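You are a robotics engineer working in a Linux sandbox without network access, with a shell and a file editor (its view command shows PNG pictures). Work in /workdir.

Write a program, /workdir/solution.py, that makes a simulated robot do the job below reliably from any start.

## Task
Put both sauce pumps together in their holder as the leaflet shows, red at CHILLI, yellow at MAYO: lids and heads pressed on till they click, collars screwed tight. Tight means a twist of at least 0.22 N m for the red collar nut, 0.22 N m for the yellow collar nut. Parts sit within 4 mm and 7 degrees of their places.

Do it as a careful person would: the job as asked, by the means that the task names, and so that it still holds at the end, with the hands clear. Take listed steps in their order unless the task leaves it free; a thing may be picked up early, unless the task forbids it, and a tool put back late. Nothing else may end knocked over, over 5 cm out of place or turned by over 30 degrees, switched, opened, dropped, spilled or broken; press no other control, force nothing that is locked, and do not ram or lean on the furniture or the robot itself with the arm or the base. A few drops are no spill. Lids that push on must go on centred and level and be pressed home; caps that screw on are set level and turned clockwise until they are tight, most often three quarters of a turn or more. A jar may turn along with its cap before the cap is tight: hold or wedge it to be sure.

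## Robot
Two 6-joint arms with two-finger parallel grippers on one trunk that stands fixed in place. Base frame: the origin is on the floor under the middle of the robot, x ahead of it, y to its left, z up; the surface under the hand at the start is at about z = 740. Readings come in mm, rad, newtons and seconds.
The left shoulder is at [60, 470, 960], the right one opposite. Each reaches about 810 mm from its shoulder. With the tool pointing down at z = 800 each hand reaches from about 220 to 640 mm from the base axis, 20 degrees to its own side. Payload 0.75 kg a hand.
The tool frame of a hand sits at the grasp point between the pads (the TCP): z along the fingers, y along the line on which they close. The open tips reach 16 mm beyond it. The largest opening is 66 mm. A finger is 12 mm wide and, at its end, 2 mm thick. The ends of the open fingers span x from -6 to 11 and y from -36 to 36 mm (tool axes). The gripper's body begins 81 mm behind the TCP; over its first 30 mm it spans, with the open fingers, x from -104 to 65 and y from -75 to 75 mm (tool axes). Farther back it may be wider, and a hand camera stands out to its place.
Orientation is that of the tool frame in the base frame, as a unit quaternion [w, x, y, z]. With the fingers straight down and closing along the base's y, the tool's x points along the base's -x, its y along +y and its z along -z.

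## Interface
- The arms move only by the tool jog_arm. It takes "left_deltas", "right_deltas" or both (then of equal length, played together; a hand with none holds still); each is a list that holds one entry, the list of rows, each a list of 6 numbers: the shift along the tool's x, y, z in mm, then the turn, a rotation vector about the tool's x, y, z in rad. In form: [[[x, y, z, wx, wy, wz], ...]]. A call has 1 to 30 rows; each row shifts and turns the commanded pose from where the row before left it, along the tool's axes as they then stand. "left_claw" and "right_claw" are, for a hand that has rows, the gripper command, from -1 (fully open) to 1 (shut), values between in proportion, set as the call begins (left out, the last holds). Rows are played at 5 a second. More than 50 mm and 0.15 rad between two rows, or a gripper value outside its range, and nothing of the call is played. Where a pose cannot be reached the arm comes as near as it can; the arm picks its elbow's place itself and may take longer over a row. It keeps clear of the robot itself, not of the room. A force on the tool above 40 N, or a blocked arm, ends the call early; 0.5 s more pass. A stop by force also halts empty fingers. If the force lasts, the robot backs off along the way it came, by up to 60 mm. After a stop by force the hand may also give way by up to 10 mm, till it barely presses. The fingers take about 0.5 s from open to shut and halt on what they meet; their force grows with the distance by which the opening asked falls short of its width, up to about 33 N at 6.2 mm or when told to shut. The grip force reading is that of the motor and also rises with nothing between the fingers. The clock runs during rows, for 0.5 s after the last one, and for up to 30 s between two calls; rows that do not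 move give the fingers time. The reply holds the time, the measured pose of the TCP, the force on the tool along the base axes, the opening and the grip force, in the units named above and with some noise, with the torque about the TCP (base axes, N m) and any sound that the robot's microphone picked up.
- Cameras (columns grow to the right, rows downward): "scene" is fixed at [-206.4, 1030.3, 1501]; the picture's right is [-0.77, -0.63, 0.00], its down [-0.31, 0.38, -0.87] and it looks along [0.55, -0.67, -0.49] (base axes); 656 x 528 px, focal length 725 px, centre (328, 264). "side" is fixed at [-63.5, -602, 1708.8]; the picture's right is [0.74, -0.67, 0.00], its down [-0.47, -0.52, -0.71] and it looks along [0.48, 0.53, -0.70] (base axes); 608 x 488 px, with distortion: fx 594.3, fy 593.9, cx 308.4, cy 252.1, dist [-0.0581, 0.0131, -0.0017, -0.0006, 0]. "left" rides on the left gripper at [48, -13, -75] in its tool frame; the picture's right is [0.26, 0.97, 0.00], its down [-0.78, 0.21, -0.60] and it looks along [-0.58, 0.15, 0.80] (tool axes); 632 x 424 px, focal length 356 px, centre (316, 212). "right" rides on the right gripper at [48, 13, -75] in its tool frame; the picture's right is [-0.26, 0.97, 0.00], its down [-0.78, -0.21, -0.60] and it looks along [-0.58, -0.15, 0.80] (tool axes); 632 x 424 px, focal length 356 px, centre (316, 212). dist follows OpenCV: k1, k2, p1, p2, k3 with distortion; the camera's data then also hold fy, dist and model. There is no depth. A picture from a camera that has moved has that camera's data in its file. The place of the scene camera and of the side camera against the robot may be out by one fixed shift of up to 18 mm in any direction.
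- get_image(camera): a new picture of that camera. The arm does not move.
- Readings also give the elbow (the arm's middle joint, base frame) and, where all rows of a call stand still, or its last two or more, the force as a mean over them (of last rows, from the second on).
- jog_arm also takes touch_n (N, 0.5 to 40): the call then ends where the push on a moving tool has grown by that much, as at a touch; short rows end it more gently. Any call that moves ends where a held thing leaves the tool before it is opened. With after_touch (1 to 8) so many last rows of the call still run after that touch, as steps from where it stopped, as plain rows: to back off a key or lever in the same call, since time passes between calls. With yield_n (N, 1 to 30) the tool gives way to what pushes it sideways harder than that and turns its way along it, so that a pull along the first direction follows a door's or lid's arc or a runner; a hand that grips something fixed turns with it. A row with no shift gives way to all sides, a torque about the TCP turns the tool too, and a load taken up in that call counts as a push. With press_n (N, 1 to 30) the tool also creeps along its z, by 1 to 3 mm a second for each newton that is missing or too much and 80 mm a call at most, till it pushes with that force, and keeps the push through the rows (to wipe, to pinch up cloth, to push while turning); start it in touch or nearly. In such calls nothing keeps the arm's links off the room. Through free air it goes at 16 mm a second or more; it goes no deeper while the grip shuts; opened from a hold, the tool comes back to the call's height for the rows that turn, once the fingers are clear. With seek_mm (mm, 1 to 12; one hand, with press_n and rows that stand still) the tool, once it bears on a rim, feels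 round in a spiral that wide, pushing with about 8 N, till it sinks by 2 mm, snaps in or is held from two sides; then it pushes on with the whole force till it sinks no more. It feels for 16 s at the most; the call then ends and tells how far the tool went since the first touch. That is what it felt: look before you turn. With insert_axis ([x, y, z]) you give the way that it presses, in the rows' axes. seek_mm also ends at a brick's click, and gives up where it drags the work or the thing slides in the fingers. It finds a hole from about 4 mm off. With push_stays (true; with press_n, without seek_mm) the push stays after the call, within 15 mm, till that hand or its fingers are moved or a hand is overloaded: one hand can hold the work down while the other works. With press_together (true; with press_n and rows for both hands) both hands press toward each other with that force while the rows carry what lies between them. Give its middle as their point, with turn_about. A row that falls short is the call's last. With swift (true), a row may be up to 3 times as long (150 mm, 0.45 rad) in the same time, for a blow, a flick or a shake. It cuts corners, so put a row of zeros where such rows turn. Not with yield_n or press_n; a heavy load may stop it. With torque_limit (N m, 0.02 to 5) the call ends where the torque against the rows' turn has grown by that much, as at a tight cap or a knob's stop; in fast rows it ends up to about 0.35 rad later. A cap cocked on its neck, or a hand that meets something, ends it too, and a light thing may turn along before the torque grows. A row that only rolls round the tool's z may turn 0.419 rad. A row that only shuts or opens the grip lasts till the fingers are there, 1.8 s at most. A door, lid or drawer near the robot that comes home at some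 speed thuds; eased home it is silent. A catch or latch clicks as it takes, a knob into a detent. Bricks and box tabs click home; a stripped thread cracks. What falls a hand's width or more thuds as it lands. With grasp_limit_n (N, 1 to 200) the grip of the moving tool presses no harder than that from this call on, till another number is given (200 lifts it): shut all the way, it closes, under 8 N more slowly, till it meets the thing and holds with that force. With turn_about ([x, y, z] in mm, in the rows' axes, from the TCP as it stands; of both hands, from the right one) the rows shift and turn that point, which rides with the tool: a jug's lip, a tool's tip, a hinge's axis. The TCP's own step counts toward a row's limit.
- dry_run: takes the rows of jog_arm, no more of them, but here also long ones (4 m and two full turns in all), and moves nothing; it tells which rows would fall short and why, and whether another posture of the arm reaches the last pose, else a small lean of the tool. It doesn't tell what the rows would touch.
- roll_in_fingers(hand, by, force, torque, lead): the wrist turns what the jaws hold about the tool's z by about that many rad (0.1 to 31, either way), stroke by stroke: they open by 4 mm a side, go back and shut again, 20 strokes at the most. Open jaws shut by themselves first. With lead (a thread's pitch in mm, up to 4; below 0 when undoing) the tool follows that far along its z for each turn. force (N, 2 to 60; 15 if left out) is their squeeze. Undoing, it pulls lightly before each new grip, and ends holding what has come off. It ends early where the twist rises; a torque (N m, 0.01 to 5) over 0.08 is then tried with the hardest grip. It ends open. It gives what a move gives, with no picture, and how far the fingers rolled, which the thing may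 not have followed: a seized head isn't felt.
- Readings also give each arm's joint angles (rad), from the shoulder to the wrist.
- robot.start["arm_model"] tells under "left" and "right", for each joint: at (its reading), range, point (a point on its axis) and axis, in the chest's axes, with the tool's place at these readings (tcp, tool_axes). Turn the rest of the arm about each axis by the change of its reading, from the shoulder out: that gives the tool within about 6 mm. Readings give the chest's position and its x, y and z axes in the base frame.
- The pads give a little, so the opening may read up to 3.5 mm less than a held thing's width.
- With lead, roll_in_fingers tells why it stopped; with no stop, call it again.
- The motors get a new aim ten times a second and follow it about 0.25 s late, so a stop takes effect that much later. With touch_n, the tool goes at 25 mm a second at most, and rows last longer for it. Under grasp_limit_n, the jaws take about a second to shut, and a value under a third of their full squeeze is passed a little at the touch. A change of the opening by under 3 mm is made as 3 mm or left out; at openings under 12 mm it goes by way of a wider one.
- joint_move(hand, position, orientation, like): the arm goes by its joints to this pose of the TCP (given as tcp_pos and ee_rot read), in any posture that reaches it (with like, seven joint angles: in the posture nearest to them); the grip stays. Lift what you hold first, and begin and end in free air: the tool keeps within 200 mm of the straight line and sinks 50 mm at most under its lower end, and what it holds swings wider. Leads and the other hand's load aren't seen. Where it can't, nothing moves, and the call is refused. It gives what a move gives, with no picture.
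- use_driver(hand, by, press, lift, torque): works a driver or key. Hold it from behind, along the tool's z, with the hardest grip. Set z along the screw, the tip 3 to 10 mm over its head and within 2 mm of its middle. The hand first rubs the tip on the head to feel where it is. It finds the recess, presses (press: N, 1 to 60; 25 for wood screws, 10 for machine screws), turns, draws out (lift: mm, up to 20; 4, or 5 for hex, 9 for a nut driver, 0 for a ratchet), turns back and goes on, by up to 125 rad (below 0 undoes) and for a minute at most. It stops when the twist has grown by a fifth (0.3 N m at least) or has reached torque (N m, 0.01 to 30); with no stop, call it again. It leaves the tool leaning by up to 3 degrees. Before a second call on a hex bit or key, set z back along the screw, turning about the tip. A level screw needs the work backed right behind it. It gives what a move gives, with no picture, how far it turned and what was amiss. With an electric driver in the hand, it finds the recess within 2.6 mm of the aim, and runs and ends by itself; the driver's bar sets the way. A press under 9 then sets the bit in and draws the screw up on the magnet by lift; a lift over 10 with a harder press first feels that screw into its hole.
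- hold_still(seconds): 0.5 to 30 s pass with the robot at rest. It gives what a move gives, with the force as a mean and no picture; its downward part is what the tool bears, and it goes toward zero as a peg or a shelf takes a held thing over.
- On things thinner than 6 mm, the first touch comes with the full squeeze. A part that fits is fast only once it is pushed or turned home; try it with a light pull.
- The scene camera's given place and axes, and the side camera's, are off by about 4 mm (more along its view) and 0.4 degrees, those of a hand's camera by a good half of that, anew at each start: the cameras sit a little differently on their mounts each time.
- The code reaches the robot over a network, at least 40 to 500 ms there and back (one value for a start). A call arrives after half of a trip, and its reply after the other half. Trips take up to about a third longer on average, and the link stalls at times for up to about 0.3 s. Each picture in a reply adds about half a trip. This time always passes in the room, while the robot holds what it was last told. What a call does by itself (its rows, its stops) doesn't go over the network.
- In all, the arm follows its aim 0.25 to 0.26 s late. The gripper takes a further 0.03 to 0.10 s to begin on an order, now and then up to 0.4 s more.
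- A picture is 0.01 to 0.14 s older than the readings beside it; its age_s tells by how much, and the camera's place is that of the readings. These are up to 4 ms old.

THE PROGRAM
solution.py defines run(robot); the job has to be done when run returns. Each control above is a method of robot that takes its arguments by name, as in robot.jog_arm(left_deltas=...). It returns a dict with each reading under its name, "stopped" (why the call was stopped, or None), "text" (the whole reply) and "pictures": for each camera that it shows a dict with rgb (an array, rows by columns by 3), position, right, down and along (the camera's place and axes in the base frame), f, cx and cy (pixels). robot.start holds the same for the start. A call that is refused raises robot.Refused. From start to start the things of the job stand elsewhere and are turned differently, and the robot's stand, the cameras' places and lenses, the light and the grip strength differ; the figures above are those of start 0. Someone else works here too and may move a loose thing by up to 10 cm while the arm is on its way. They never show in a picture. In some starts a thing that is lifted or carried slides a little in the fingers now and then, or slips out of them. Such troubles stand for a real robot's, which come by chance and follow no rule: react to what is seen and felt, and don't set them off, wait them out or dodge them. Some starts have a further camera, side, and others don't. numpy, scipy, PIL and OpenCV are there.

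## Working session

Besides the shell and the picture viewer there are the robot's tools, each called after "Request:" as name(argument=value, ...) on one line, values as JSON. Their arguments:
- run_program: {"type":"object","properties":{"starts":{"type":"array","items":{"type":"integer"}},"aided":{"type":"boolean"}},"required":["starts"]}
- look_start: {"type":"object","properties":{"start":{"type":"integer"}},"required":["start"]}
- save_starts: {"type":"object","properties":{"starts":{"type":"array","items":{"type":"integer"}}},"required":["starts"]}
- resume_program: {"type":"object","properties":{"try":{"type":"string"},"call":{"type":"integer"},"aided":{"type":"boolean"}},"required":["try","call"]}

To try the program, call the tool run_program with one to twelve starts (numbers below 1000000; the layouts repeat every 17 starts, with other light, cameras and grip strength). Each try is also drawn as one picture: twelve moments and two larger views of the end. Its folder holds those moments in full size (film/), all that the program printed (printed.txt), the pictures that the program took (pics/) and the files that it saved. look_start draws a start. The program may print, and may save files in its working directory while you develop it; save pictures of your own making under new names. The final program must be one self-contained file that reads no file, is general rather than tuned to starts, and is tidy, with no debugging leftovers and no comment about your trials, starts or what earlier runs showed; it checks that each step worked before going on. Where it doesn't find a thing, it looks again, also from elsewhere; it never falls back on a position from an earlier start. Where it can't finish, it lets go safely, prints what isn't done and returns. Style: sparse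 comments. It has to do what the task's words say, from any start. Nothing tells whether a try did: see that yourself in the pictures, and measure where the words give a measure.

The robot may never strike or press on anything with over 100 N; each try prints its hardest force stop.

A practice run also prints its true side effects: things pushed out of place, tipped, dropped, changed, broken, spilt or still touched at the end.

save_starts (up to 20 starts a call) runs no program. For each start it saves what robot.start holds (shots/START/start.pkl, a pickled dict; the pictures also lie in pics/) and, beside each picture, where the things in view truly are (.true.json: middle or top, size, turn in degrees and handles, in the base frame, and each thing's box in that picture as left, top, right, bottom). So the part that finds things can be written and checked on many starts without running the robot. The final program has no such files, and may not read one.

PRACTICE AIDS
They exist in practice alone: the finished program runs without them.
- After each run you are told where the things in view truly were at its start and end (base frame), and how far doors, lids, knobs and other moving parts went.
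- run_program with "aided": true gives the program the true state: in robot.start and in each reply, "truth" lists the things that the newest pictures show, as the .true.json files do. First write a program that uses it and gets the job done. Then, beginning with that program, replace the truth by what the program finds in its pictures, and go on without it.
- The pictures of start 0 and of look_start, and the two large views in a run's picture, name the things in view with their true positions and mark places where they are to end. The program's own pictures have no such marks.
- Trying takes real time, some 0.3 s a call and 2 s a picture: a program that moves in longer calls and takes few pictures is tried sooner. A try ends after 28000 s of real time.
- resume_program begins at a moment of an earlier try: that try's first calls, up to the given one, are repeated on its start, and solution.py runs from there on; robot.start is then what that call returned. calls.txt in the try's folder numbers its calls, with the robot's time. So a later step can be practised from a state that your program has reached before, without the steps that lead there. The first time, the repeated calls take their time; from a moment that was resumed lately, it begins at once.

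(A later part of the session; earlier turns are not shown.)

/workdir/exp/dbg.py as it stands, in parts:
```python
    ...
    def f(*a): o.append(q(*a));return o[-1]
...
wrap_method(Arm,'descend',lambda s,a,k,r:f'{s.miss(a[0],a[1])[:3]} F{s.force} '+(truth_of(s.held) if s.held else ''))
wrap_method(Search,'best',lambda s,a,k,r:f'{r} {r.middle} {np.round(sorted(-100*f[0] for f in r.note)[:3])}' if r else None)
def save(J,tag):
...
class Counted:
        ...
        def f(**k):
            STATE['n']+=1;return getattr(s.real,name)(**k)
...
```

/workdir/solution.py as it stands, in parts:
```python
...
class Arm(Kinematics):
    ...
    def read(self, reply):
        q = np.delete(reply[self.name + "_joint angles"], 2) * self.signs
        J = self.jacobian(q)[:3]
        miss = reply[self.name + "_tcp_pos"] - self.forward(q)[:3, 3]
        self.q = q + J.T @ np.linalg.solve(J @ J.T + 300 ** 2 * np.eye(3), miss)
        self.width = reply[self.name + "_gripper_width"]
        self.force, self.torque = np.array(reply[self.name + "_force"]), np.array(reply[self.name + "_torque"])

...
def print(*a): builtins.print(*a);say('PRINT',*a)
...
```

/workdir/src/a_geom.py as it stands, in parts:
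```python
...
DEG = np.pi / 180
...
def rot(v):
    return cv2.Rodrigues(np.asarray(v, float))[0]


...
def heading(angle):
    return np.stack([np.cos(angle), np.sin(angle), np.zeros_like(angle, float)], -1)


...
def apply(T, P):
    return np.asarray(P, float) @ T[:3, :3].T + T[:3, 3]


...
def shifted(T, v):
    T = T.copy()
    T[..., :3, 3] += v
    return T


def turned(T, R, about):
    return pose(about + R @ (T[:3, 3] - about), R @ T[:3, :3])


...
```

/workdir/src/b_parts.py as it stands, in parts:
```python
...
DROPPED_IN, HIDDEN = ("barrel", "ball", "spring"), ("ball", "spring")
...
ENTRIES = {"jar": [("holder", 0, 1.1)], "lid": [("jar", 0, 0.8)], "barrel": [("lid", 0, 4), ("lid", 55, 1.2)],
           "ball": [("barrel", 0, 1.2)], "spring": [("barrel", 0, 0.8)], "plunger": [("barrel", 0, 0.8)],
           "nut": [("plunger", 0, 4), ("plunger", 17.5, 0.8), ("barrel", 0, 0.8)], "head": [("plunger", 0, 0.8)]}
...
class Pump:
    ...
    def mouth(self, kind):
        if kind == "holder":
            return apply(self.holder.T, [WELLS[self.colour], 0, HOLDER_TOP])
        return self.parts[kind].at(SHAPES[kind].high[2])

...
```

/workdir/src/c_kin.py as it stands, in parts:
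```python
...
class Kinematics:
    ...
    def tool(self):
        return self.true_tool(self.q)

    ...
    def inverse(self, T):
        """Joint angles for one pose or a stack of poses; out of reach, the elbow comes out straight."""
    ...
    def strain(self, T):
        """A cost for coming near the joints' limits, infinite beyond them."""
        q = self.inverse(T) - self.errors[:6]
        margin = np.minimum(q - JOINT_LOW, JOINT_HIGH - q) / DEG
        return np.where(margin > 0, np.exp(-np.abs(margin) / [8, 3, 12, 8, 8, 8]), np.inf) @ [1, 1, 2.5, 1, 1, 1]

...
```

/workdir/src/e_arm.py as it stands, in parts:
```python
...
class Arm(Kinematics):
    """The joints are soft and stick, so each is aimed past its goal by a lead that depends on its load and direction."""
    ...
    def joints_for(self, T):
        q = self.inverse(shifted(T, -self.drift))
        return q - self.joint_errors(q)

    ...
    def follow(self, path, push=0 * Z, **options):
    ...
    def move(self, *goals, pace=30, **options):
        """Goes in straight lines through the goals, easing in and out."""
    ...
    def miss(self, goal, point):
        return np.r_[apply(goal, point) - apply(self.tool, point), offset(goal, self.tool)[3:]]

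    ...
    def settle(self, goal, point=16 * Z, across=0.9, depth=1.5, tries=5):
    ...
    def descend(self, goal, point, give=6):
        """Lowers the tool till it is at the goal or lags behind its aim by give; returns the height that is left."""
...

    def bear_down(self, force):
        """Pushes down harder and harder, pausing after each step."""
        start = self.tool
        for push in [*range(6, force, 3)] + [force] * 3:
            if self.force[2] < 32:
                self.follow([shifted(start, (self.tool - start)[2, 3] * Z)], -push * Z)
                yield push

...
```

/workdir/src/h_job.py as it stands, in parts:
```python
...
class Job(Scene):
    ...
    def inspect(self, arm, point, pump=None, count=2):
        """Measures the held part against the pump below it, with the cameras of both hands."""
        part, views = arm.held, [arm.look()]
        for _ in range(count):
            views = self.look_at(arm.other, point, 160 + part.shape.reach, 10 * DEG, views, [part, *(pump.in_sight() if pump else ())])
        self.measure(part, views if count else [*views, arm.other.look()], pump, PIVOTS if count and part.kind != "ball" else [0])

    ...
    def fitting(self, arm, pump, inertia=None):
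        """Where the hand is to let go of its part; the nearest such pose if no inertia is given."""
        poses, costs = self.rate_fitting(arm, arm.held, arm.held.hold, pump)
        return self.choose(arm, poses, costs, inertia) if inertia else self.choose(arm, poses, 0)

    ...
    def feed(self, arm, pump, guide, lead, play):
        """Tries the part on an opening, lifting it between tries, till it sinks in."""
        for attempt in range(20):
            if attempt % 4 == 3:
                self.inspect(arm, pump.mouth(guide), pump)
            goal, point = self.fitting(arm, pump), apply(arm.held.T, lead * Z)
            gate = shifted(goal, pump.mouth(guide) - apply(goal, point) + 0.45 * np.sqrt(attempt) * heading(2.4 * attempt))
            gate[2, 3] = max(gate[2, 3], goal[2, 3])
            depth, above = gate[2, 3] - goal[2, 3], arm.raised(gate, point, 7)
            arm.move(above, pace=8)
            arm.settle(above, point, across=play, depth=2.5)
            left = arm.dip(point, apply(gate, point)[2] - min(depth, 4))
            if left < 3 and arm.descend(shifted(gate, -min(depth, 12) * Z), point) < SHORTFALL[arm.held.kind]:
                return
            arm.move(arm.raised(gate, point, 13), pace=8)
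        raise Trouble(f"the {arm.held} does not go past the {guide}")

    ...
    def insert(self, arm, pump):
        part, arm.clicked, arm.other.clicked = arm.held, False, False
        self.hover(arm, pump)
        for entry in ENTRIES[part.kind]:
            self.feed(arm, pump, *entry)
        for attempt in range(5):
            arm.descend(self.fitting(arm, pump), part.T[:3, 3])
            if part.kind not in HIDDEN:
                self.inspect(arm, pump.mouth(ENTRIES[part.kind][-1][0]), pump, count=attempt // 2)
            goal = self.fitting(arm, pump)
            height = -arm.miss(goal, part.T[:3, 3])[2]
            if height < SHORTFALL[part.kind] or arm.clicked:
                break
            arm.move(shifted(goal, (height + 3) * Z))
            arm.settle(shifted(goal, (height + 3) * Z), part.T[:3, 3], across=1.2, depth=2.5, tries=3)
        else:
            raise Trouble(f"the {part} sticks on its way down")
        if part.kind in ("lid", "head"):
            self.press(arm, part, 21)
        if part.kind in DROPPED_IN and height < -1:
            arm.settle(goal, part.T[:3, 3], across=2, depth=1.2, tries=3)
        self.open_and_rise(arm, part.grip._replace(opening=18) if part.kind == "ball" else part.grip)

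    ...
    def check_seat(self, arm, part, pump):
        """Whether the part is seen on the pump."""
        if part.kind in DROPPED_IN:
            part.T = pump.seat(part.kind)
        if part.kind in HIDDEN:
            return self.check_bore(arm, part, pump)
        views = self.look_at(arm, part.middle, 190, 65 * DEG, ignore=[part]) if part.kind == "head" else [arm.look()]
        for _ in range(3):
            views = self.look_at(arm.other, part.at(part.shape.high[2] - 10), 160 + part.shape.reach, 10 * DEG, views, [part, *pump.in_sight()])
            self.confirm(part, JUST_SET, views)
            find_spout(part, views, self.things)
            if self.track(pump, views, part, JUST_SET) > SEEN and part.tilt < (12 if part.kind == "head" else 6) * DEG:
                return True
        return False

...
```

View /workdir/view/a.png

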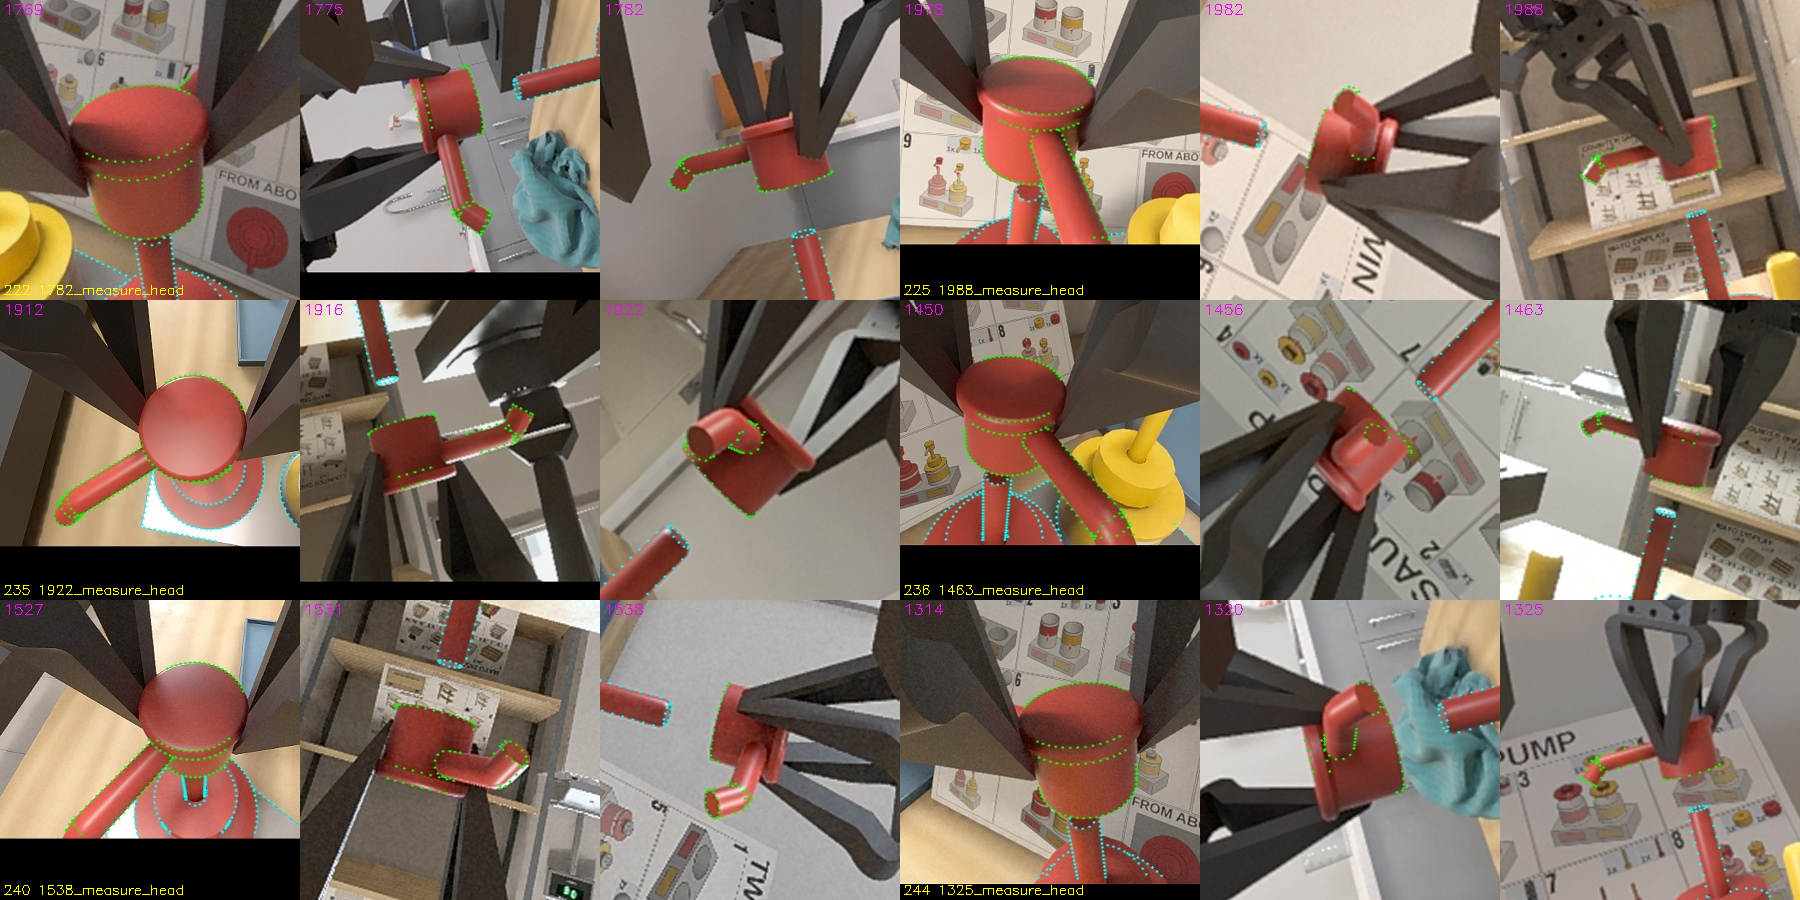

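```bash
cd /workdir && python3 - <<'E'
import sys;sys.path.insert(0,'tools');from sub import sub
sub('src/h_job.py','''            gate = shifted(goal, pump.mouth(guide) - apply(goal, point) + 0.45 * np.sqrt(attempt) * heading(2.4 * attempt))
''','''            aside = 0.55 * np.sqrt(attempt) * (attempt % 2 == 0) * heading(1.2 * attempt)
            gate = shifted(goal, pump.mouth(guide) - apply(goal, point) + aside)
''')
sub('src/h_job.py','''        for attempt in range(5):
            arm.descend(self.fitting(arm, pump), part.T[:3, 3])
            if part.kind not in HIDDEN:
                self.inspect(arm, pump.mouth(ENTRIES[part.kind][-1][0]), pump, count=attempt // 2)
''','''        for attempt in range(12 if part.kind == "barrel" else 5):
            arm.descend(self.fitting(arm, pump), part.T[:3, 3])
            if part.kind not in HIDDEN:
                self.inspect(arm, pump.mouth(ENTRIES[part.kind][-1][0]), pump, count=attempt // 2 % 3)
''')
sub('src/h_job.py','''            arm.move(shifted(goal, (height + 3) * Z))
            arm.settle(shifted(goal, (height + 3) * Z), part.T[:3, 3], across=1.2, depth=2.5, tries=3)
''','''            if part.kind in DROPPED_IN:
                arm.wiggle(shifted(goal, height * Z), part.T[:3, 3])
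            else:
                arm.move(shifted(goal, (height + 3) * Z))
                arm.settle(shifted(goal, (height + 3) * Z), part.T[:3, 3], across=1.2, depth=2.5, tries=3)
''')
sub('src/e_arm.py','''    def bear_down(self, force):''','''    def wiggle(self, T, point):
        """Twists and circles a part that has caught on an edge; lifting it would take the light jar along."""
        path = np.array([shifted(turned(T, rot(11 * DEG * np.sin(t) * Z), apply(T, point)), 3 * np.sin(t / 2) * heading(2 * t) - t / 2 * Z)
                         for t in np.linspace(0, 2 * np.pi, 27)])
        self.follow([T, *path[np.isfinite(self.strain(path))]])

    def bear_down(self, force):''')
E
grep -n "thing.note" -B12 -A6 src/f_find.py; cat tools/build.sh; cat tools/mock.py | head -60
```

```text
198-        """The guess that its colour and edges bear out best, if any."""
199-        found = [(0.05, None)]
200-        guesses = self.tray_guesses() if self.kind == "tray" else itertools.islice(self.guesses(), 10)
201-        if self.kind == "barrel":
202-            guesses = [(0.7, t.T @ pose(SOCKET), STANDING) for t in self.known if t.kind == "tray"] + list(guesses)
203-        for score, T, spread in guesses:
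204-            if 0.72 * score > max(f[0] for f in found):
205-                thing = Thing(self.kind, self.colour, T)
206-                share = match_resting(thing, spread, best_views(self.views, thing), self.known)
207-                free = all(room(other, apply(thing.T, probes(self.patch)[0])).mean() > 2 for other in self.known)
208-                if free and share > (0.15 if self.kind in HIDDEN else GLIMPSED):
209-                    found.append((score * share, thing))
210:                    thing.note, thing.marks = found, (score, share)
211-        return max(found, key=lambda f: f[0])[1]
212-
213-
214-def likeliest_pose(part, views, others, ledges=()):
215-    """The pose that explains most edges, out of the part's own and those found afresh, at rest or fallen over."""
216-    rivals = [Search(views, others, part.kind, part.colour, ways, on).best() for ways in (rests, falls) for on in {(), ledges}]
#!/bin/bash
cd /workdir; cat src/[a-y]_*.py "$@" > solution.py
python3 -m py_compile solution.py
# control-flow smoke test of solution.py: ideal joints, stubbed vision.  mock.py SCENE [trouble probability] [seed]
import sys,os,pickle,random
os.makedirs('/tmp/mock',exist_ok=True);os.chdir('/tmp/mock')
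src=open('/workdir/solution.py').read();main,mark,rest=src.partition('# ======== debugging only')
exec(compile(main,'/workdir/solution.py','exec'))
st=pickle.load(open('/workdir/shots/2/start.pkl','rb'));e,c,TT=pickle.load(open(f'/workdir/runs/scene{sys.argv[1]}.pkl','rb'))
PT=float(sys.argv[2]) if len(sys.argv)>2 else 0;random.seed(int(sys.argv[3]) if len(sys.argv)>3 else 0)
ARMS={};JOB=[];N=[0,0]
_ai=Arm.__init__
def ai(s,*a): _ai(s,*a);ARMS[s.name]=s;s.gw=0;s.push=0*Z
Arm.__init__=ai
_fo=Arm.follow
def fo(s,path,push=0*Z,**k): s.push=push;_fo(s,path,push,**k)
Arm.follow=fo
_ji=Job.__init__
def ji(s,r): _ji(s,r);JOB.append(s)
Job.__init__=ji
_sh=Job.shut
def sh(s,arm,grip): arm.gw=grip.width;_sh(s,arm,grip)
Job.shut=sh
def recognise(arms,views,known):
    if known: return JOB[0].things
    for a,x,y in zip(arms,e,c): a.errors,a.cast=x,y
    return [Thing(k,col,T@pose(7*Z*(k=='ball'))) for k,col,T in TT]
def keep(f,things_of,result):
    def g(*a,**k):
        ts=things_of(a);T=[t.T for t in ts]
        if random.random()<.03: f(*a,**k)
        for t,x in zip(ts,T): t.T=x
        return result(ts)
    return g
align=keep(align,lambda a:a[0],lambda ts:None);fit=keep(fit,lambda a:list(a[0]),lambda ts:dict.fromkeys(ts,(.1 if random.random()<3*PT else .7,100)));match=keep(match,lambda a:[a[0]],lambda ts:.1 if random.random()<5*PT else .7)
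for n in ('gleams',):
    if n in globals(): globals()[n]=keep(globals()[n],lambda a:[],lambda ts:random.random()>20*PT)
class Robot:
    start=st
    class Refused(Exception): pass
    def reply(s,name,k):
        a=ARMS[name];N[0]+=1;aim=a.inverse(a.aim);mid=aim-a.lead(aim,0,a.push);pl=a.lead(aim,1)-a.lead(aim);q=np.clip(a.q,mid-pl,mid+pl);w=a.width
        if name+'_claw' in k:
            w=(1-k[name+'_claw'])*33
            if w==0: w=a.gw
            a.gw=0
        bad=random.random()<PT and 'hand' not in k
        if a.held and random.random()<PT: w=0
        return {'time':N[0],'stopped':'force' if bad else None,'text':'heard: a click' if -a.push[2]>14 and random.random()<.3 else 'time',name+'_joint angles':np.insert(q*a.signs,2,0),name+'_tcp_pos':a.forward(q)[:3,3],
            name+'_gripper_width':w,name+'_force':[0,0,0],name+'_torque':[0,0,.5*(45<w<52)]}
    def jog_arm(s,**k): return s.reply('left' if 'left_deltas' in k else 'right',k)
    def joint_move(s,**k): return s.reply(k['hand'],k)
    def dry_run(s,**k): N[0]+=1;return {'text':'every row is in reach'}
    def get_image(s,camera):
        N[1]+=1;a=ARMS[camera];T=a.forward(a.q)@a.mount
        return {'pictures':{camera:dict(st['pictures'][camera],position=T[:3,3],right=T[:3,0],down=T[:3,1],along=T[:3,2])}}
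exec(compile('\n'*main.count('\n')+mark+rest,'/workdir/solution.py','exec'))
if 'TR' in globals(): TR[0]=-999
run(Robot());print('calls',N)
```

```bash
cd /workdir && python3 - <<'E'
import sys;sys.path.insert(0,'tools');from sub import sub
sub('src/f_find.py','''                    thing.note, thing.marks = found, (score, share)
''','')
sub('exp/dbg.py',''' {np.round(sorted(-100*f[0] for f in r.note)[:3])}''','')
E
sed -n 1,60p src/a_geom.py; sed -n 1,91p src/f_find.py; sed -n 126,260p src/f_find.py
```

```text
"""Assembles the twin sauce pump with two arms, guided by the hand cameras. Units: mm, rad, N."""
import os

os.environ.setdefault("OPENBLAS_NUM_THREADS", "1")

import collections
import contextlib
import functools
import itertools
import re

import cv2
import numpy as np
from scipy import ndimage
from scipy.sparse.csgraph import dijkstra
from scipy.spatial.transform import Rotation

cv2.setNumThreads(1)

DEG = np.pi / 180
X, Y, Z = np.eye(3)
TABLE = 740.0


# ---------------------------------------------------------------- geometry

def norm(v):
    return np.sqrt(np.einsum("...i,...i", v, v))


def unit(v):
    return v / np.maximum(norm(v), 1e-9)[..., None]


def rot(v):
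    return cv2.Rodrigues(np.asarray(v, float))[0]


def yaws(degrees):
    return np.array([rot(angle * DEG * Z) for angle in degrees])


def rotvec(R):
    return Rotation.from_matrix(R).as_rotvec()


def heading(angle):
    return np.stack([np.cos(angle), np.sin(angle), np.zeros_like(angle, float)], -1)


def bearing(v):
    return np.arctan2(v[1], v[0])


def wrap(angle):
    return (angle + np.pi) % (2 * np.pi) - np.pi


def angle_between(a, b):
    return np.arccos(np.clip(unit(a) @ unit(b), -1, 1))


# ---------------------------------------------------------------- finding things

WOOD = np.array([0.2, 0.35])
PROBES = 100
# The share of its outline that has to show for a thing to count as seen, and as possibly seen.
SEEN, GLIMPSED = 0.36, 0.26
COLOURED = ("jar", "lid", "nut", "head", "plunger")
STOCK = ([("tray", "blue"), ("tray", "blue"), ("leaflet", "grey"), ("holder", "grey")],
         [*itertools.product(COLOURED, WELLS)], [*itertools.product(("barrel", "spring", "ball"), ("grey", "grey"))])
# Large things are known by their footprint, at the heights where all views from above show their colour.
FOOTPRINT_HEIGHTS = {"leaflet": (2, 4), "holder": (53, 55), "jar": (66, 86)}
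LYING_TILTS = {"barrel": (86, 78, 98), "spring": (90,), "plunger": (94,)}
# What points down, in a part's own frame, when it has fallen over.
FALLEN = {"jar": [X], "lid": [Z], "nut": [Z, X], "head": [Z - 0.1 * Y, X - 0.27 * Y, -X - 0.27 * Y]}
# The heights on the holder and the pumps at which a fallen part may come to lie.
LEDGES = {"holder": HOLDER_TOP, "jar": 110, "lid": 12}
TOP_OF_BAND = Shape(Box((-42, -30, 59), (-37, 30, 99)))


def balance_colours(arm, views):
    table = grid(np.arange(260, 400, 10), np.arange(-450, 450, 10), [TABLE])
    shades = np.log(np.concatenate([sample(v.rgb, v.project(table))[v.shows(table)] for v in views if v.arm is arm]) + 6.0)
    shades = shades[shades[:, 0] <= max(np.log(245), np.quantile(shades[:, 0], 0.1))]
    arm.cast = np.median(shades[:, :2] - shades[:, 1:], 0) - WOOD


def table_spots(pitch):
    xs = np.arange(230, 820, pitch)
    return grid(xs, np.arange(-640, 640, pitch), [TABLE]).reshape(len(xs), -1, 3)


def over(thing, P):
    return (np.abs(unapply(thing.T, P)[..., :2]) < thing.shape.high[:2]).all(-1)


def floor_height(P, things):
    height = np.full(P.shape[:-1], TABLE)
    for tray in (t for t in things if t.kind == "tray"):
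        height[over(tray, P)] = TABLE + TRAY_FLOOR
    return height


@functools.cache
def probes(kind):
    """Points in the coloured part of a thing, and points just outside it."""
    shape = TOP_OF_BAND if kind == "band" else SHAPES[kind]
    margin = min(3 + 0.15 * shape.reach, 14)
    low, high = shape.low - 2 * margin, shape.high + 2 * margin
    low[2], high[2] = FOOTPRINT_HEIGHTS.get(kind, (low[2], high[2]))
    P = np.random.default_rng(0).uniform(low, high, (20000, 3))
    distance = shape.distance(P * [1, 1, 0] + 2 * Z if kind in FOOTPRINT_HEIGHTS else P)
    if kind == "jar":
        distance = norm(P[:, :2]) - 15
    return P[distance < 0][:PROBES], P[np.abs(distance - 1.1 * margin) < 0.9 * margin][:PROBES]


def rests(kind):
    """The ways a thing may rest on a floor: each a height of its middle, its turns and how loosely it keeps to them."""
    shape = SHAPES[kind]
    turns = {"leaflet": range(-12, 13, 2), "holder": range(0, 180, 6), "head": range(0, 360, 15)}
    if kind != "barrel":
        yield shape.middle[2] - min(shape.low[2], 0), yaws(turns.get(kind, [0])), STANDING
    if kind == "ball":
        yield shape.high[2] + 8, yaws([0]), STANDING + 3 * np.r_[Z, 0 * Z]
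    for tilt in LYING_TILTS.get(kind, ()):
        yield 0.9 * shape.high[0], yaws(range(0, 360, 15)) @ rot(tilt * DEG * Y), LOOSE


def falls(kind):
    shape = SHAPES[kind]
    for R in (swing(down, -Z) for down in FALLEN.get(kind, ())):
        yield ((shape.middle - shape.hull) @ R[2]).max(), yaws(range(0, 360, 15)) @ R, LOOSE


def best_views(views, thing, count=7):
    worth = {v: v.shows(apply(thing.place, thing.shape.hull)).mean() / norm(v.eye - thing.middle) for v in views}
    return sorted((v for v in views if worth[v] > 0), key=worth.get, reverse=True)[:count]


def resting_spread(thing):
    if thing.kind == "ball":
        return STANDING + 2 * np.r_[Z, 0 * Z]
    return STANDING if abs(thing.axis[2]) > 0.998 else LOOSE * [0.6, 0.6, 0.2, 0.3, 0.3, 0.6]


def support(share, points):
    return share * points / (points + 15)




def gleams(kind, barrel, view):
    """Whether a view down a barrel shows the glint of a ball, or the bright ring of a spring's top coil."""
    height, radii = (77, np.arange(0, 4.6, 0.5)) if kind == "ball" else (113, np.arange(8.5, 10.6, 0.5))
    plane = barrel.at(height) + grid(*[np.arange(-15, 15.1, 0.5)] * 2, [0]).reshape(61, 61, 3)
    shade = np.log(sample(blurred(view.rgb.mean(2), 0.7), view.project(plane)) + 25)
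    thin = cv2.morphologyEx(shade, cv2.MORPH_TOPHAT, cv2.getStructuringElement(cv2.MORPH_ELLIPSE, (7, 7)))
    spokes = sample(thin, 30 + 2 * np.multiply.outer(radii, heading(np.arange(0, 360, 10) * DEG)[:, :2])).max(0)
    return np.quantile(spokes, 0.95 if kind == "ball" else 0.5) > 0.17


class Search:
    """Looks for one more thing in the pixels that the known things leave unexplained."""

    def __init__(self, views, known, kind, colour, ways, ledges=()):
        self.views, self.known, self.kind, self.colour = views, known, kind, colour
        self.ways, self.ledges = list(ways(kind)), ledges
        self.patch = "band" if kind == "jar" and ways is falls else kind
        cues = {"ball": ["glitter"], "spring": ["glitter"], "leaflet": ["grey", *WELLS]}.get(kind, [colour])
        masks = (v.uncovered([t for t in known if t not in ledges], kind in SEATS) for v in views)
        self.evidence = [cv2.merge([np.max([v.tints[cue] for cue in cues], 0) * free, free]) for v, free in zip(views, masks)]

    def filled(self, P):
        """How far the views agree that the colour is at each point; a jar shows it on the wall before its axis."""
        cells = np.rint(P.reshape(-1, 3) / 2)
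        _, first, back = np.unique(cells @ [1, 1e4, 1e8], return_index=True, return_inverse=True)
        cells, votes = 2 * cells[first], np.zeros((len(first), 2))
        for view, evidence in zip(self.views, self.evidence):
            shown = cells + 40 * unit((view.eye - cells) * [1, 1, 0]) if self.patch == "jar" else cells
            weight = (350 / np.maximum(norm(cells - view.eye), 300)) ** 2
            votes += sample(evidence, view.project(shown), cv2.INTER_NEAREST) * weight[:, None]
        return ((votes[:, 0] / 255 + 0.1) / (votes[:, 1] + 0.4))[back].reshape(P.shape[:-1]) ** 2

    def scores(self, centres, turns, count):
        inside, outside = probes(self.patch)
        P = (np.r_[inside[:count], outside[:count]] - inside.mean(0)) @ np.swapaxes(turns, -1, -2)
        filled = self.filled(centres[..., None, :] + P)
        return filled[..., :count].mean(-1) - 0.95 * filled[..., count:].mean(-1)

    def tray_guesses(self):
        spots = table_spots(4)
        blue = (self.filled(spots + TRAY_RIM * Z) > 0.06) & (floor_height(spots, self.known) == TABLE)
        patches = ndimage.label(ndimage.binary_opening(ndimage.binary_closing(blue, iterations=3), iterations=2))[0]
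        if patches.any():
            patch = spots[patches == np.bincount(patches[patches > 0]).argmax()]
            R = rot(wrap(4 * cv2.minAreaRect(patch[:, :2].astype(np.float32))[2] * DEG) / 4 * Z)
            low, high = np.quantile(patch @ R, [0.005, 0.995], 0)
            for aside in (0, -10, 10):
                yield 1, pose(R @ [low[0] + SHAPES["tray"].high[0], (low[1] + high[1]) / 2 + aside, TABLE], R), STANDING

    def guesses(self):
        shape, inside, found = SHAPES[self.kind], probes(self.patch)[0], []
        core = inside.mean(0)
        spots = table_spots(8 if shape.reach > 65 else 4).reshape(-1, 3)
        spots[:, 2] = floor_height(spots, self.known)
        spots = np.concatenate([spots[over(t, spots)] * (X + Y) + t.at(LEDGES[t.kind]) * Z for t in self.ledges] or [spots])
        for height, turns, spread in self.ways:
            centres = spots + (height + (turns[0] @ (core - shape.middle))[2]) * Z
            likely = self.filled(centres[:, None] + ((inside[:5] - core) @ turns[0].T if self.kind in ("leaflet", "lid", "nut") else 0)).mean(1)
            centres = centres[np.argsort(-likely)[:np.clip((likely > 0.2).sum(), 1, max(400, 6 * int(shape.reach)))]]
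            rough = self.scores(centres[:, None], turns, 14)
            i, j = np.unravel_index(np.argsort(-rough, None)[:400], rough.shape)
            found += zip(self.scores(centres[i], turns[j], PROBES), centres[i], turns[j], itertools.repeat(spread))
        tried, marks = [], shape.hull if self.kind == "head" else shape.hull * Z
        for score, centre, R, spread in sorted(found, key=lambda f: -f[0]):
            T = pose(centre - R @ core, R)
            if all(norm(apply(T, marks) - other).max() > 12 for other in tried):
                tried.append(apply(T, marks))
                yield score, T, spread

    def best(self):
        """The guess that its colour and edges bear out best, if any."""
        found = [(0.05, None)]
        guesses = self.tray_guesses() if self.kind == "tray" else itertools.islice(self.guesses(), 10)
        if self.kind == "barrel":
            guesses = [(0.7, t.T @ pose(SOCKET), STANDING) for t in self.known if t.kind == "tray"] + list(guesses)
        for score, T, spread in guesses:
            if 0.72 * score > max(f[0] for f in found):
                thing = Thing(self.kind, self.colour, T)
                share = match_resting(thing, spread, best_views(self.views, thing), self.known)
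                free = all(room(other, apply(thing.T, probes(self.patch)[0])).mean() > 2 for other in self.known)
                if free and share > (0.15 if self.kind in HIDDEN else GLIMPSED):
                    found.append((score * share, thing))
        return max(found, key=lambda f: f[0])[1]


def likeliest_pose(part, views, others, ledges=()):
    """The pose that explains most edges, out of the part's own and those found afresh, at rest or fallen over."""
    rivals = [Search(views, others, part.kind, part.colour, ways, on).best() for ways in (rests, falls) for on in {(), ledges}]
    found = [(0, part.T)]
    for thing in filter(None, [Thing(part.kind, part.colour, part.T), *rivals]):
        near = best_views(views, thing)
        share = match_resting(thing, resting_spread(thing), near, others)
        points = sum(len(view.outline(thing, others)[0]) for view in near)
        found.append((points * share ** 2 * (thing in rivals or share > SEEN), thing.T))
    return max(found, key=lambda f: f[0])[1]


def label_evidence(T, views, others):
    """How well the two labels show where they would be with the holder at this pose."""
    seen = [[0.25]]
    for colour, x in WELLS.items():
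        P = apply(T, grid(x + np.arange(-24, 25, 8), [-60], [22, 28, 34]))
        for view in views:
            if unit(unapply(T, view.eye) + 60 * Y)[1] < -0.15:
                seen.append(sample(view.tints[colour], view.project(P))[view.unhidden(P, others)] / 255)
    return np.concatenate(seen).mean()


def recognise(arms, views, known):
    """Adds the things that are not yet known, the large ones first; where none is known, calibrates the arms too."""
    things, belief = [], None
    if not known:
        belief = arms, calibrate(arms, views) / 3
        for arm in {v.arm for v in views}:
            balance_colours(arm, views)
    for group in STOCK:
        for ways in (rests, falls):
            missing = collections.Counter(group) - collections.Counter((t.kind, t.colour) for t in known + things)
            for kind, colour in missing.elements():
                things += filter(None, [Search(views, known + things, kind, colour, ways).best()])
        spreads = {t: STANDING if t.axis[2] > 0.998 and t.kind != "head" else LOOSE / 3 for t in things}
        fit(spreads, views, known, (8, 6, 4, 3, 2), slack=(0.25, 0.05 * DEG), belief=belief)
        reset(views)
    for holder in (t for t in things if t.kind == "holder"):
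        others = [t for t in things if t is not holder]
        holder.T = max(holder.T, holder.T @ pose(R=rot(np.pi * Z)), key=lambda T: label_evidence(T, views, others))
    return known + things
```

```bash
cd /workdir && sleep 2; tools/build.sh && (python3 tools/mock.py 114 2>&1 | tail -4 &  python3 tools/mock.py 110 0.004 3 2>&1 | tail -5; wait); python3 -m pyflakes solution.py 2>&1 | head; python3 - <<'E'
import ast,re,collections
s=open('/workdir/solution.py').read();c=collections.Counter(re.findall(r'[A-Za-z_]\w*',s))
t=ast.parse(s)
print([n.name for n in ast.walk(t) if isinstance(n,(ast.FunctionDef,ast.ClassDef)) and c[n.name]<2],[n.id for n in ast.walk(t) if isinstance(n,ast.Name) and c[n.id]<2 and isinstance(n.ctx,ast.Store)],max(map(len,s.split('\n'))),s.count('\n'))
E
```

```text
The red pump is assembled.
The yellow pump is assembled.
calls [1090, 162]
the right arm does not get to its goal; trying again
Giving up: the nut of the red pump could not be fitted.
Not done on the red pump: nut, head.
Not done on the yellow pump: nut, head.
calls [1081, 207]
python3.13: No module named pyflakes
['run', '__str__'] [] 155 2184
```

```bash
cd /workdir && cat > exp/tb.py <<'E'
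_st=Arm.settle
def settle(s,goal,*a,**k):
    try: return _st(s,goal,*a,**k)
    except Trouble:
        import traceback;print([f.name for f in traceback.extract_stack()[-6:-1]],s.miss(goal,16*Z).round(1),s.drift.round(1),goal[:3,3].round(),(s.inverse(goal)/DEG).round(),s.strain(goal));raise
Arm.settle=settle
E
tools/build.sh exp/tb.py; python3 tools/mock.py 110 0.004 3 2>&1 | tail -32 | cut -c1-250; grep -n "JOINT_LOW" src/c_kin.py | head -2; grep -n "def strain" -A10 src/c_kin.py
```

```text
the holder is no longer where it was; trying again
['install', 'fit_part', 'fasten', 'screw', 'rewind'] [-0.  -0.6 15.3  0.  -0.  -0. ] [0. 0. 0.] [493.  16. 902.] [ 40.  47.  55.  35.  53. -61.] 0.24904163696567816
the right arm does not get to its goal; trying again
['install', 'fit_part', 'fasten', 'screw', 'rewind'] [-0.  -0.5 15.3  0.  -0.  -0. ] [0. 0. 0.] [493.  16. 901.] [ 40.  47.  55.  35.  53. -61.] 0.24801547919817335
the right arm does not get to its goal; trying again
['install', 'fit_part', 'fasten', 'screw', 'rewind'] [-0.  -0.5 15.3  0.  -0.  -0. ] [0. 0. 0.] [493.  16. 900.] [ 40.  47.  55.  35.  53. -61.] 0.2470046557362381
the right arm does not get to its goal; trying again
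['install', 'fit_part', 'fasten', 'screw', 'rewind'] [ 0.  -0.6 15.2  0.  -0.  -0. ] [0. 0. 0.] [493.  16. 900.] [ 40.  47.  55.  35.  53. -61.] 0.24600899610827376
the right arm does not get to its goal; trying again
['install', 'fit_part', 'fasten', 'screw', 'rewind'] [ 0.  -0.5 15.3  0.  -0.  -0. ] [0. 0. 0.] [493.  16. 899.] [ 40.  48.  55.  35.  52. -61.] 0.24502833326087828
the right arm does not get to its goal; trying again
['install', 'fit_part', 'fasten', 'screw', 'rewind'] [ 0.  -0.6 15.3  0.  -0.  -0. ] [0. 0. 0.] [493.  16. 898.] [ 40.  48.  55.  35.  52. -61.] 0.2440625034986683
the right arm does not get to its goal; trying again
['install', 'fit_part', 'fasten', 'screw', 'rewind'] [-0.  -0.5 15.3  0.  -0.  -0. ] [0. 0. 0.] [493.  16. 898.] [ 40.  48.  55.  35.  52. -61.] 0.2431113464257989
the right arm does not get to its goal; trying again
['install', 'fit_part', 'fasten', 'screw', 'rewind'] [ 0.  -0.6 15.3  0.  -0.  -0. ] [0. 0. 0.] [493.  16. 897.] [ 40.  48.  55.  35.  52. -61.] 0.24217470488914783
the right arm does not get to its goal; trying again
['install', 'fit_part', 'fasten', 'screw', 'rewind'] [ 0.  -0.5 15.3  0.  -0.  -0. ] [0. 0. 0.] [493.  16. 896.] [ 40.  48.  56.  35.  52. -62.] 0.24125242492312596
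the right arm does not get to its goal; trying again
['install', 'fit_part', 'fasten', 'screw', 'rewind'] [ 0.1 -0.5 15.3  0.  -0.  -0. ] [0. 0. 0.] [493.  16. 896.] [ 40.  48.  56.  36.  52. -62.] 0.24034435569607313
the right arm does not get to its goal; trying again
['install', 'fit_part', 'fasten', 'screw', 'rewind'] [ 0.1 -0.5 15.3  0.  -0.  -0. ] [0. 0. 0.] [493.  16. 895.] [ 40.  48.  56.  36.  52. -62.] 0.23945034945821012
the right arm does not get to its goal; trying again
['install', 'fit_part', 'fasten', 'screw', 'rewind'] [ 0.1 -0.5 15.3  0.  -0.  -0. ] [0. 0. 0.] [493.  16. 894.] [ 40.  48.  56.  36.  52. -62.] 0.23857026149110758
the right arm does not get to its goal; trying again
Giving up: the nut of the red pump could not be fitted.
Not done on the red pump: nut, head.
Not done on the yellow pump: nut, head.
calls [1081, 207]
6:JOINT_LOW = np.array([-160, -60, 27, -158, 12, -158]) * DEG
71:        margin = np.minimum(q - JOINT_LOW, JOINT_HIGH - q) / DEG
68:    def strain(self, T):
69-        """A cost for coming near the joints' limits, infinite beyond them."""
70-        q = self.inverse(T) - self.errors[:6]
71-        margin = np.minimum(q - JOINT_LOW, JOINT_HIGH - q) / DEG
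72-        return np.where(margin > 0, np.exp(-np.abs(margin) / [8, 3, 12, 8, 8, 8]), np.inf) @ [1, 1, 2.5, 1, 1, 1]
73-
74-    def joint_errors(self, q, errors=None):
75-        errors = self.errors if errors is None else errors
76-        elbow, wrist, R = self.links(q)
77-        weight = np.cross(Z, R[:, 2])
78-        loads = weight @ unit(wrist - elbow), weight @ R @ rot(-q[5] * Z)[:, 1]
```

```bash
cd /workdir && cat > exp/tb.py <<'E'
_st=Arm.settle
def settle(s,goal,*a,**k):
    m=s.miss(goal,16*Z)
    try: return _st(s,goal,*a,**k)
    except Trouble:
        import traceback;print([f.name for f in traceback.extract_stack()[-6:-1]],m.round(1),s.miss(goal,16*Z).round(1),'q',(s.q/DEG).round(1),'want',(s.joints_for(goal)/DEG).round(1),'aim',(s.inverse(s.aim)/DEG).round(1),'trim',(s.trim/DEG).round(1),s.push,goal.round(3),s.tool.round(3))
        if 'rewind' in [f.name for f in traceback.extract_stack()]: os._exit(0)
        raise
Arm.settle=settle
E
tools/build.sh exp/tb.py; python3 -u tools/mock.py 110 0.004 3 2>&1 | tail -12 | cut -c1-450; sed -n 60,100p src/a_geom.py
```

```text
the holder is no longer where it was; trying again
['install', 'fit_part', 'fasten', 'screw', 'rewind'] [-0.  -0.6 15.3  0.  -0.  -0. ] [-0.  -0.6 15.3  0.  -0.  -0. ] q [ 41.4  49.4  54.2  34.3  50.5 -62.3] want [ 41.4  47.5  55.2  34.3  50.3 -62.3] aim [ 41.2  46.9  54.2  34.7  50.2 -62.6] trim [0. 0. 0. 0. 0. 0.] [0. 0. 0.] [[-5.80000e-02 -9.97000e-01  4.80000e-02  4.92805e+02]
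 [-7.64000e-01  7.50000e-02  6.41000e-01  1.56520e+01]
 [-6.43000e-01  0.00000e+00 -7.66000e-01  9.01680e+02]
 [ 0.00000e+00  0.00000e+00  0.00000e+00  1.00000e+00]] [[-6.60000e-02 -9.97000e-01  3.40000e-02  4.93033e+02]
 [-7.72000e-01  7.30000e-02  6.31000e-01  1.63990e+01]
 [-6.32000e-01  1.50000e-02 -7.75000e-01  8.86491e+02]
 [ 0.00000e+00  0.00000e+00  0.00000e+00  1.00000e+00]]
    return np.arccos(np.clip(unit(a) @ unit(b), -1, 1))


def swing(a, b):
    """The smallest rotation that takes direction a to direction b."""
    return rot(unit(np.cross(a, b + 1e-7 * X)) * angle_between(a, b))


def pose(p=(0, 0, 0), R=None):
    T = np.eye(4)
    T[:3, 3] = p
    if R is not None:
        T[:3, :3] = R
    return T


def inv(T):
    return pose(-T[:3, :3].T @ T[:3, 3], T[:3, :3].T)


def apply(T, P):
    return np.asarray(P, float) @ T[:3, :3].T + T[:3, 3]


def unapply(T, P):
    return (P - T[:3, 3]) @ T[:3, :3]


def shifted(T, v):
    T = T.copy()
    T[..., :3, 3] += v
    return T


def turned(T, R, about):
    return pose(about + R @ (T[:3, 3] - about), R @ T[:3, :3])


def nudged(T, d):
    return pose(T[:3, 3] + d[:3], rot(d[3:]) @ T[:3, :3])
```

```bash
cd /workdir && tools/build.sh && cp -r src src_bak7 && cp solution.py final_v1.py && grep -c "debugging\|pickle\|open(" solution.py; tail -12 solution.py
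```

```text
0


def run(robot):
    job = Job(robot)
    try:
        for kind, pump in itertools.product(SEATS, job.pumps):
            job.install(kind, pump)
    except Trouble as trouble:
        print(f"Giving up: {trouble}.")
    finally:
        job.clear_hands()
    job.report()
```

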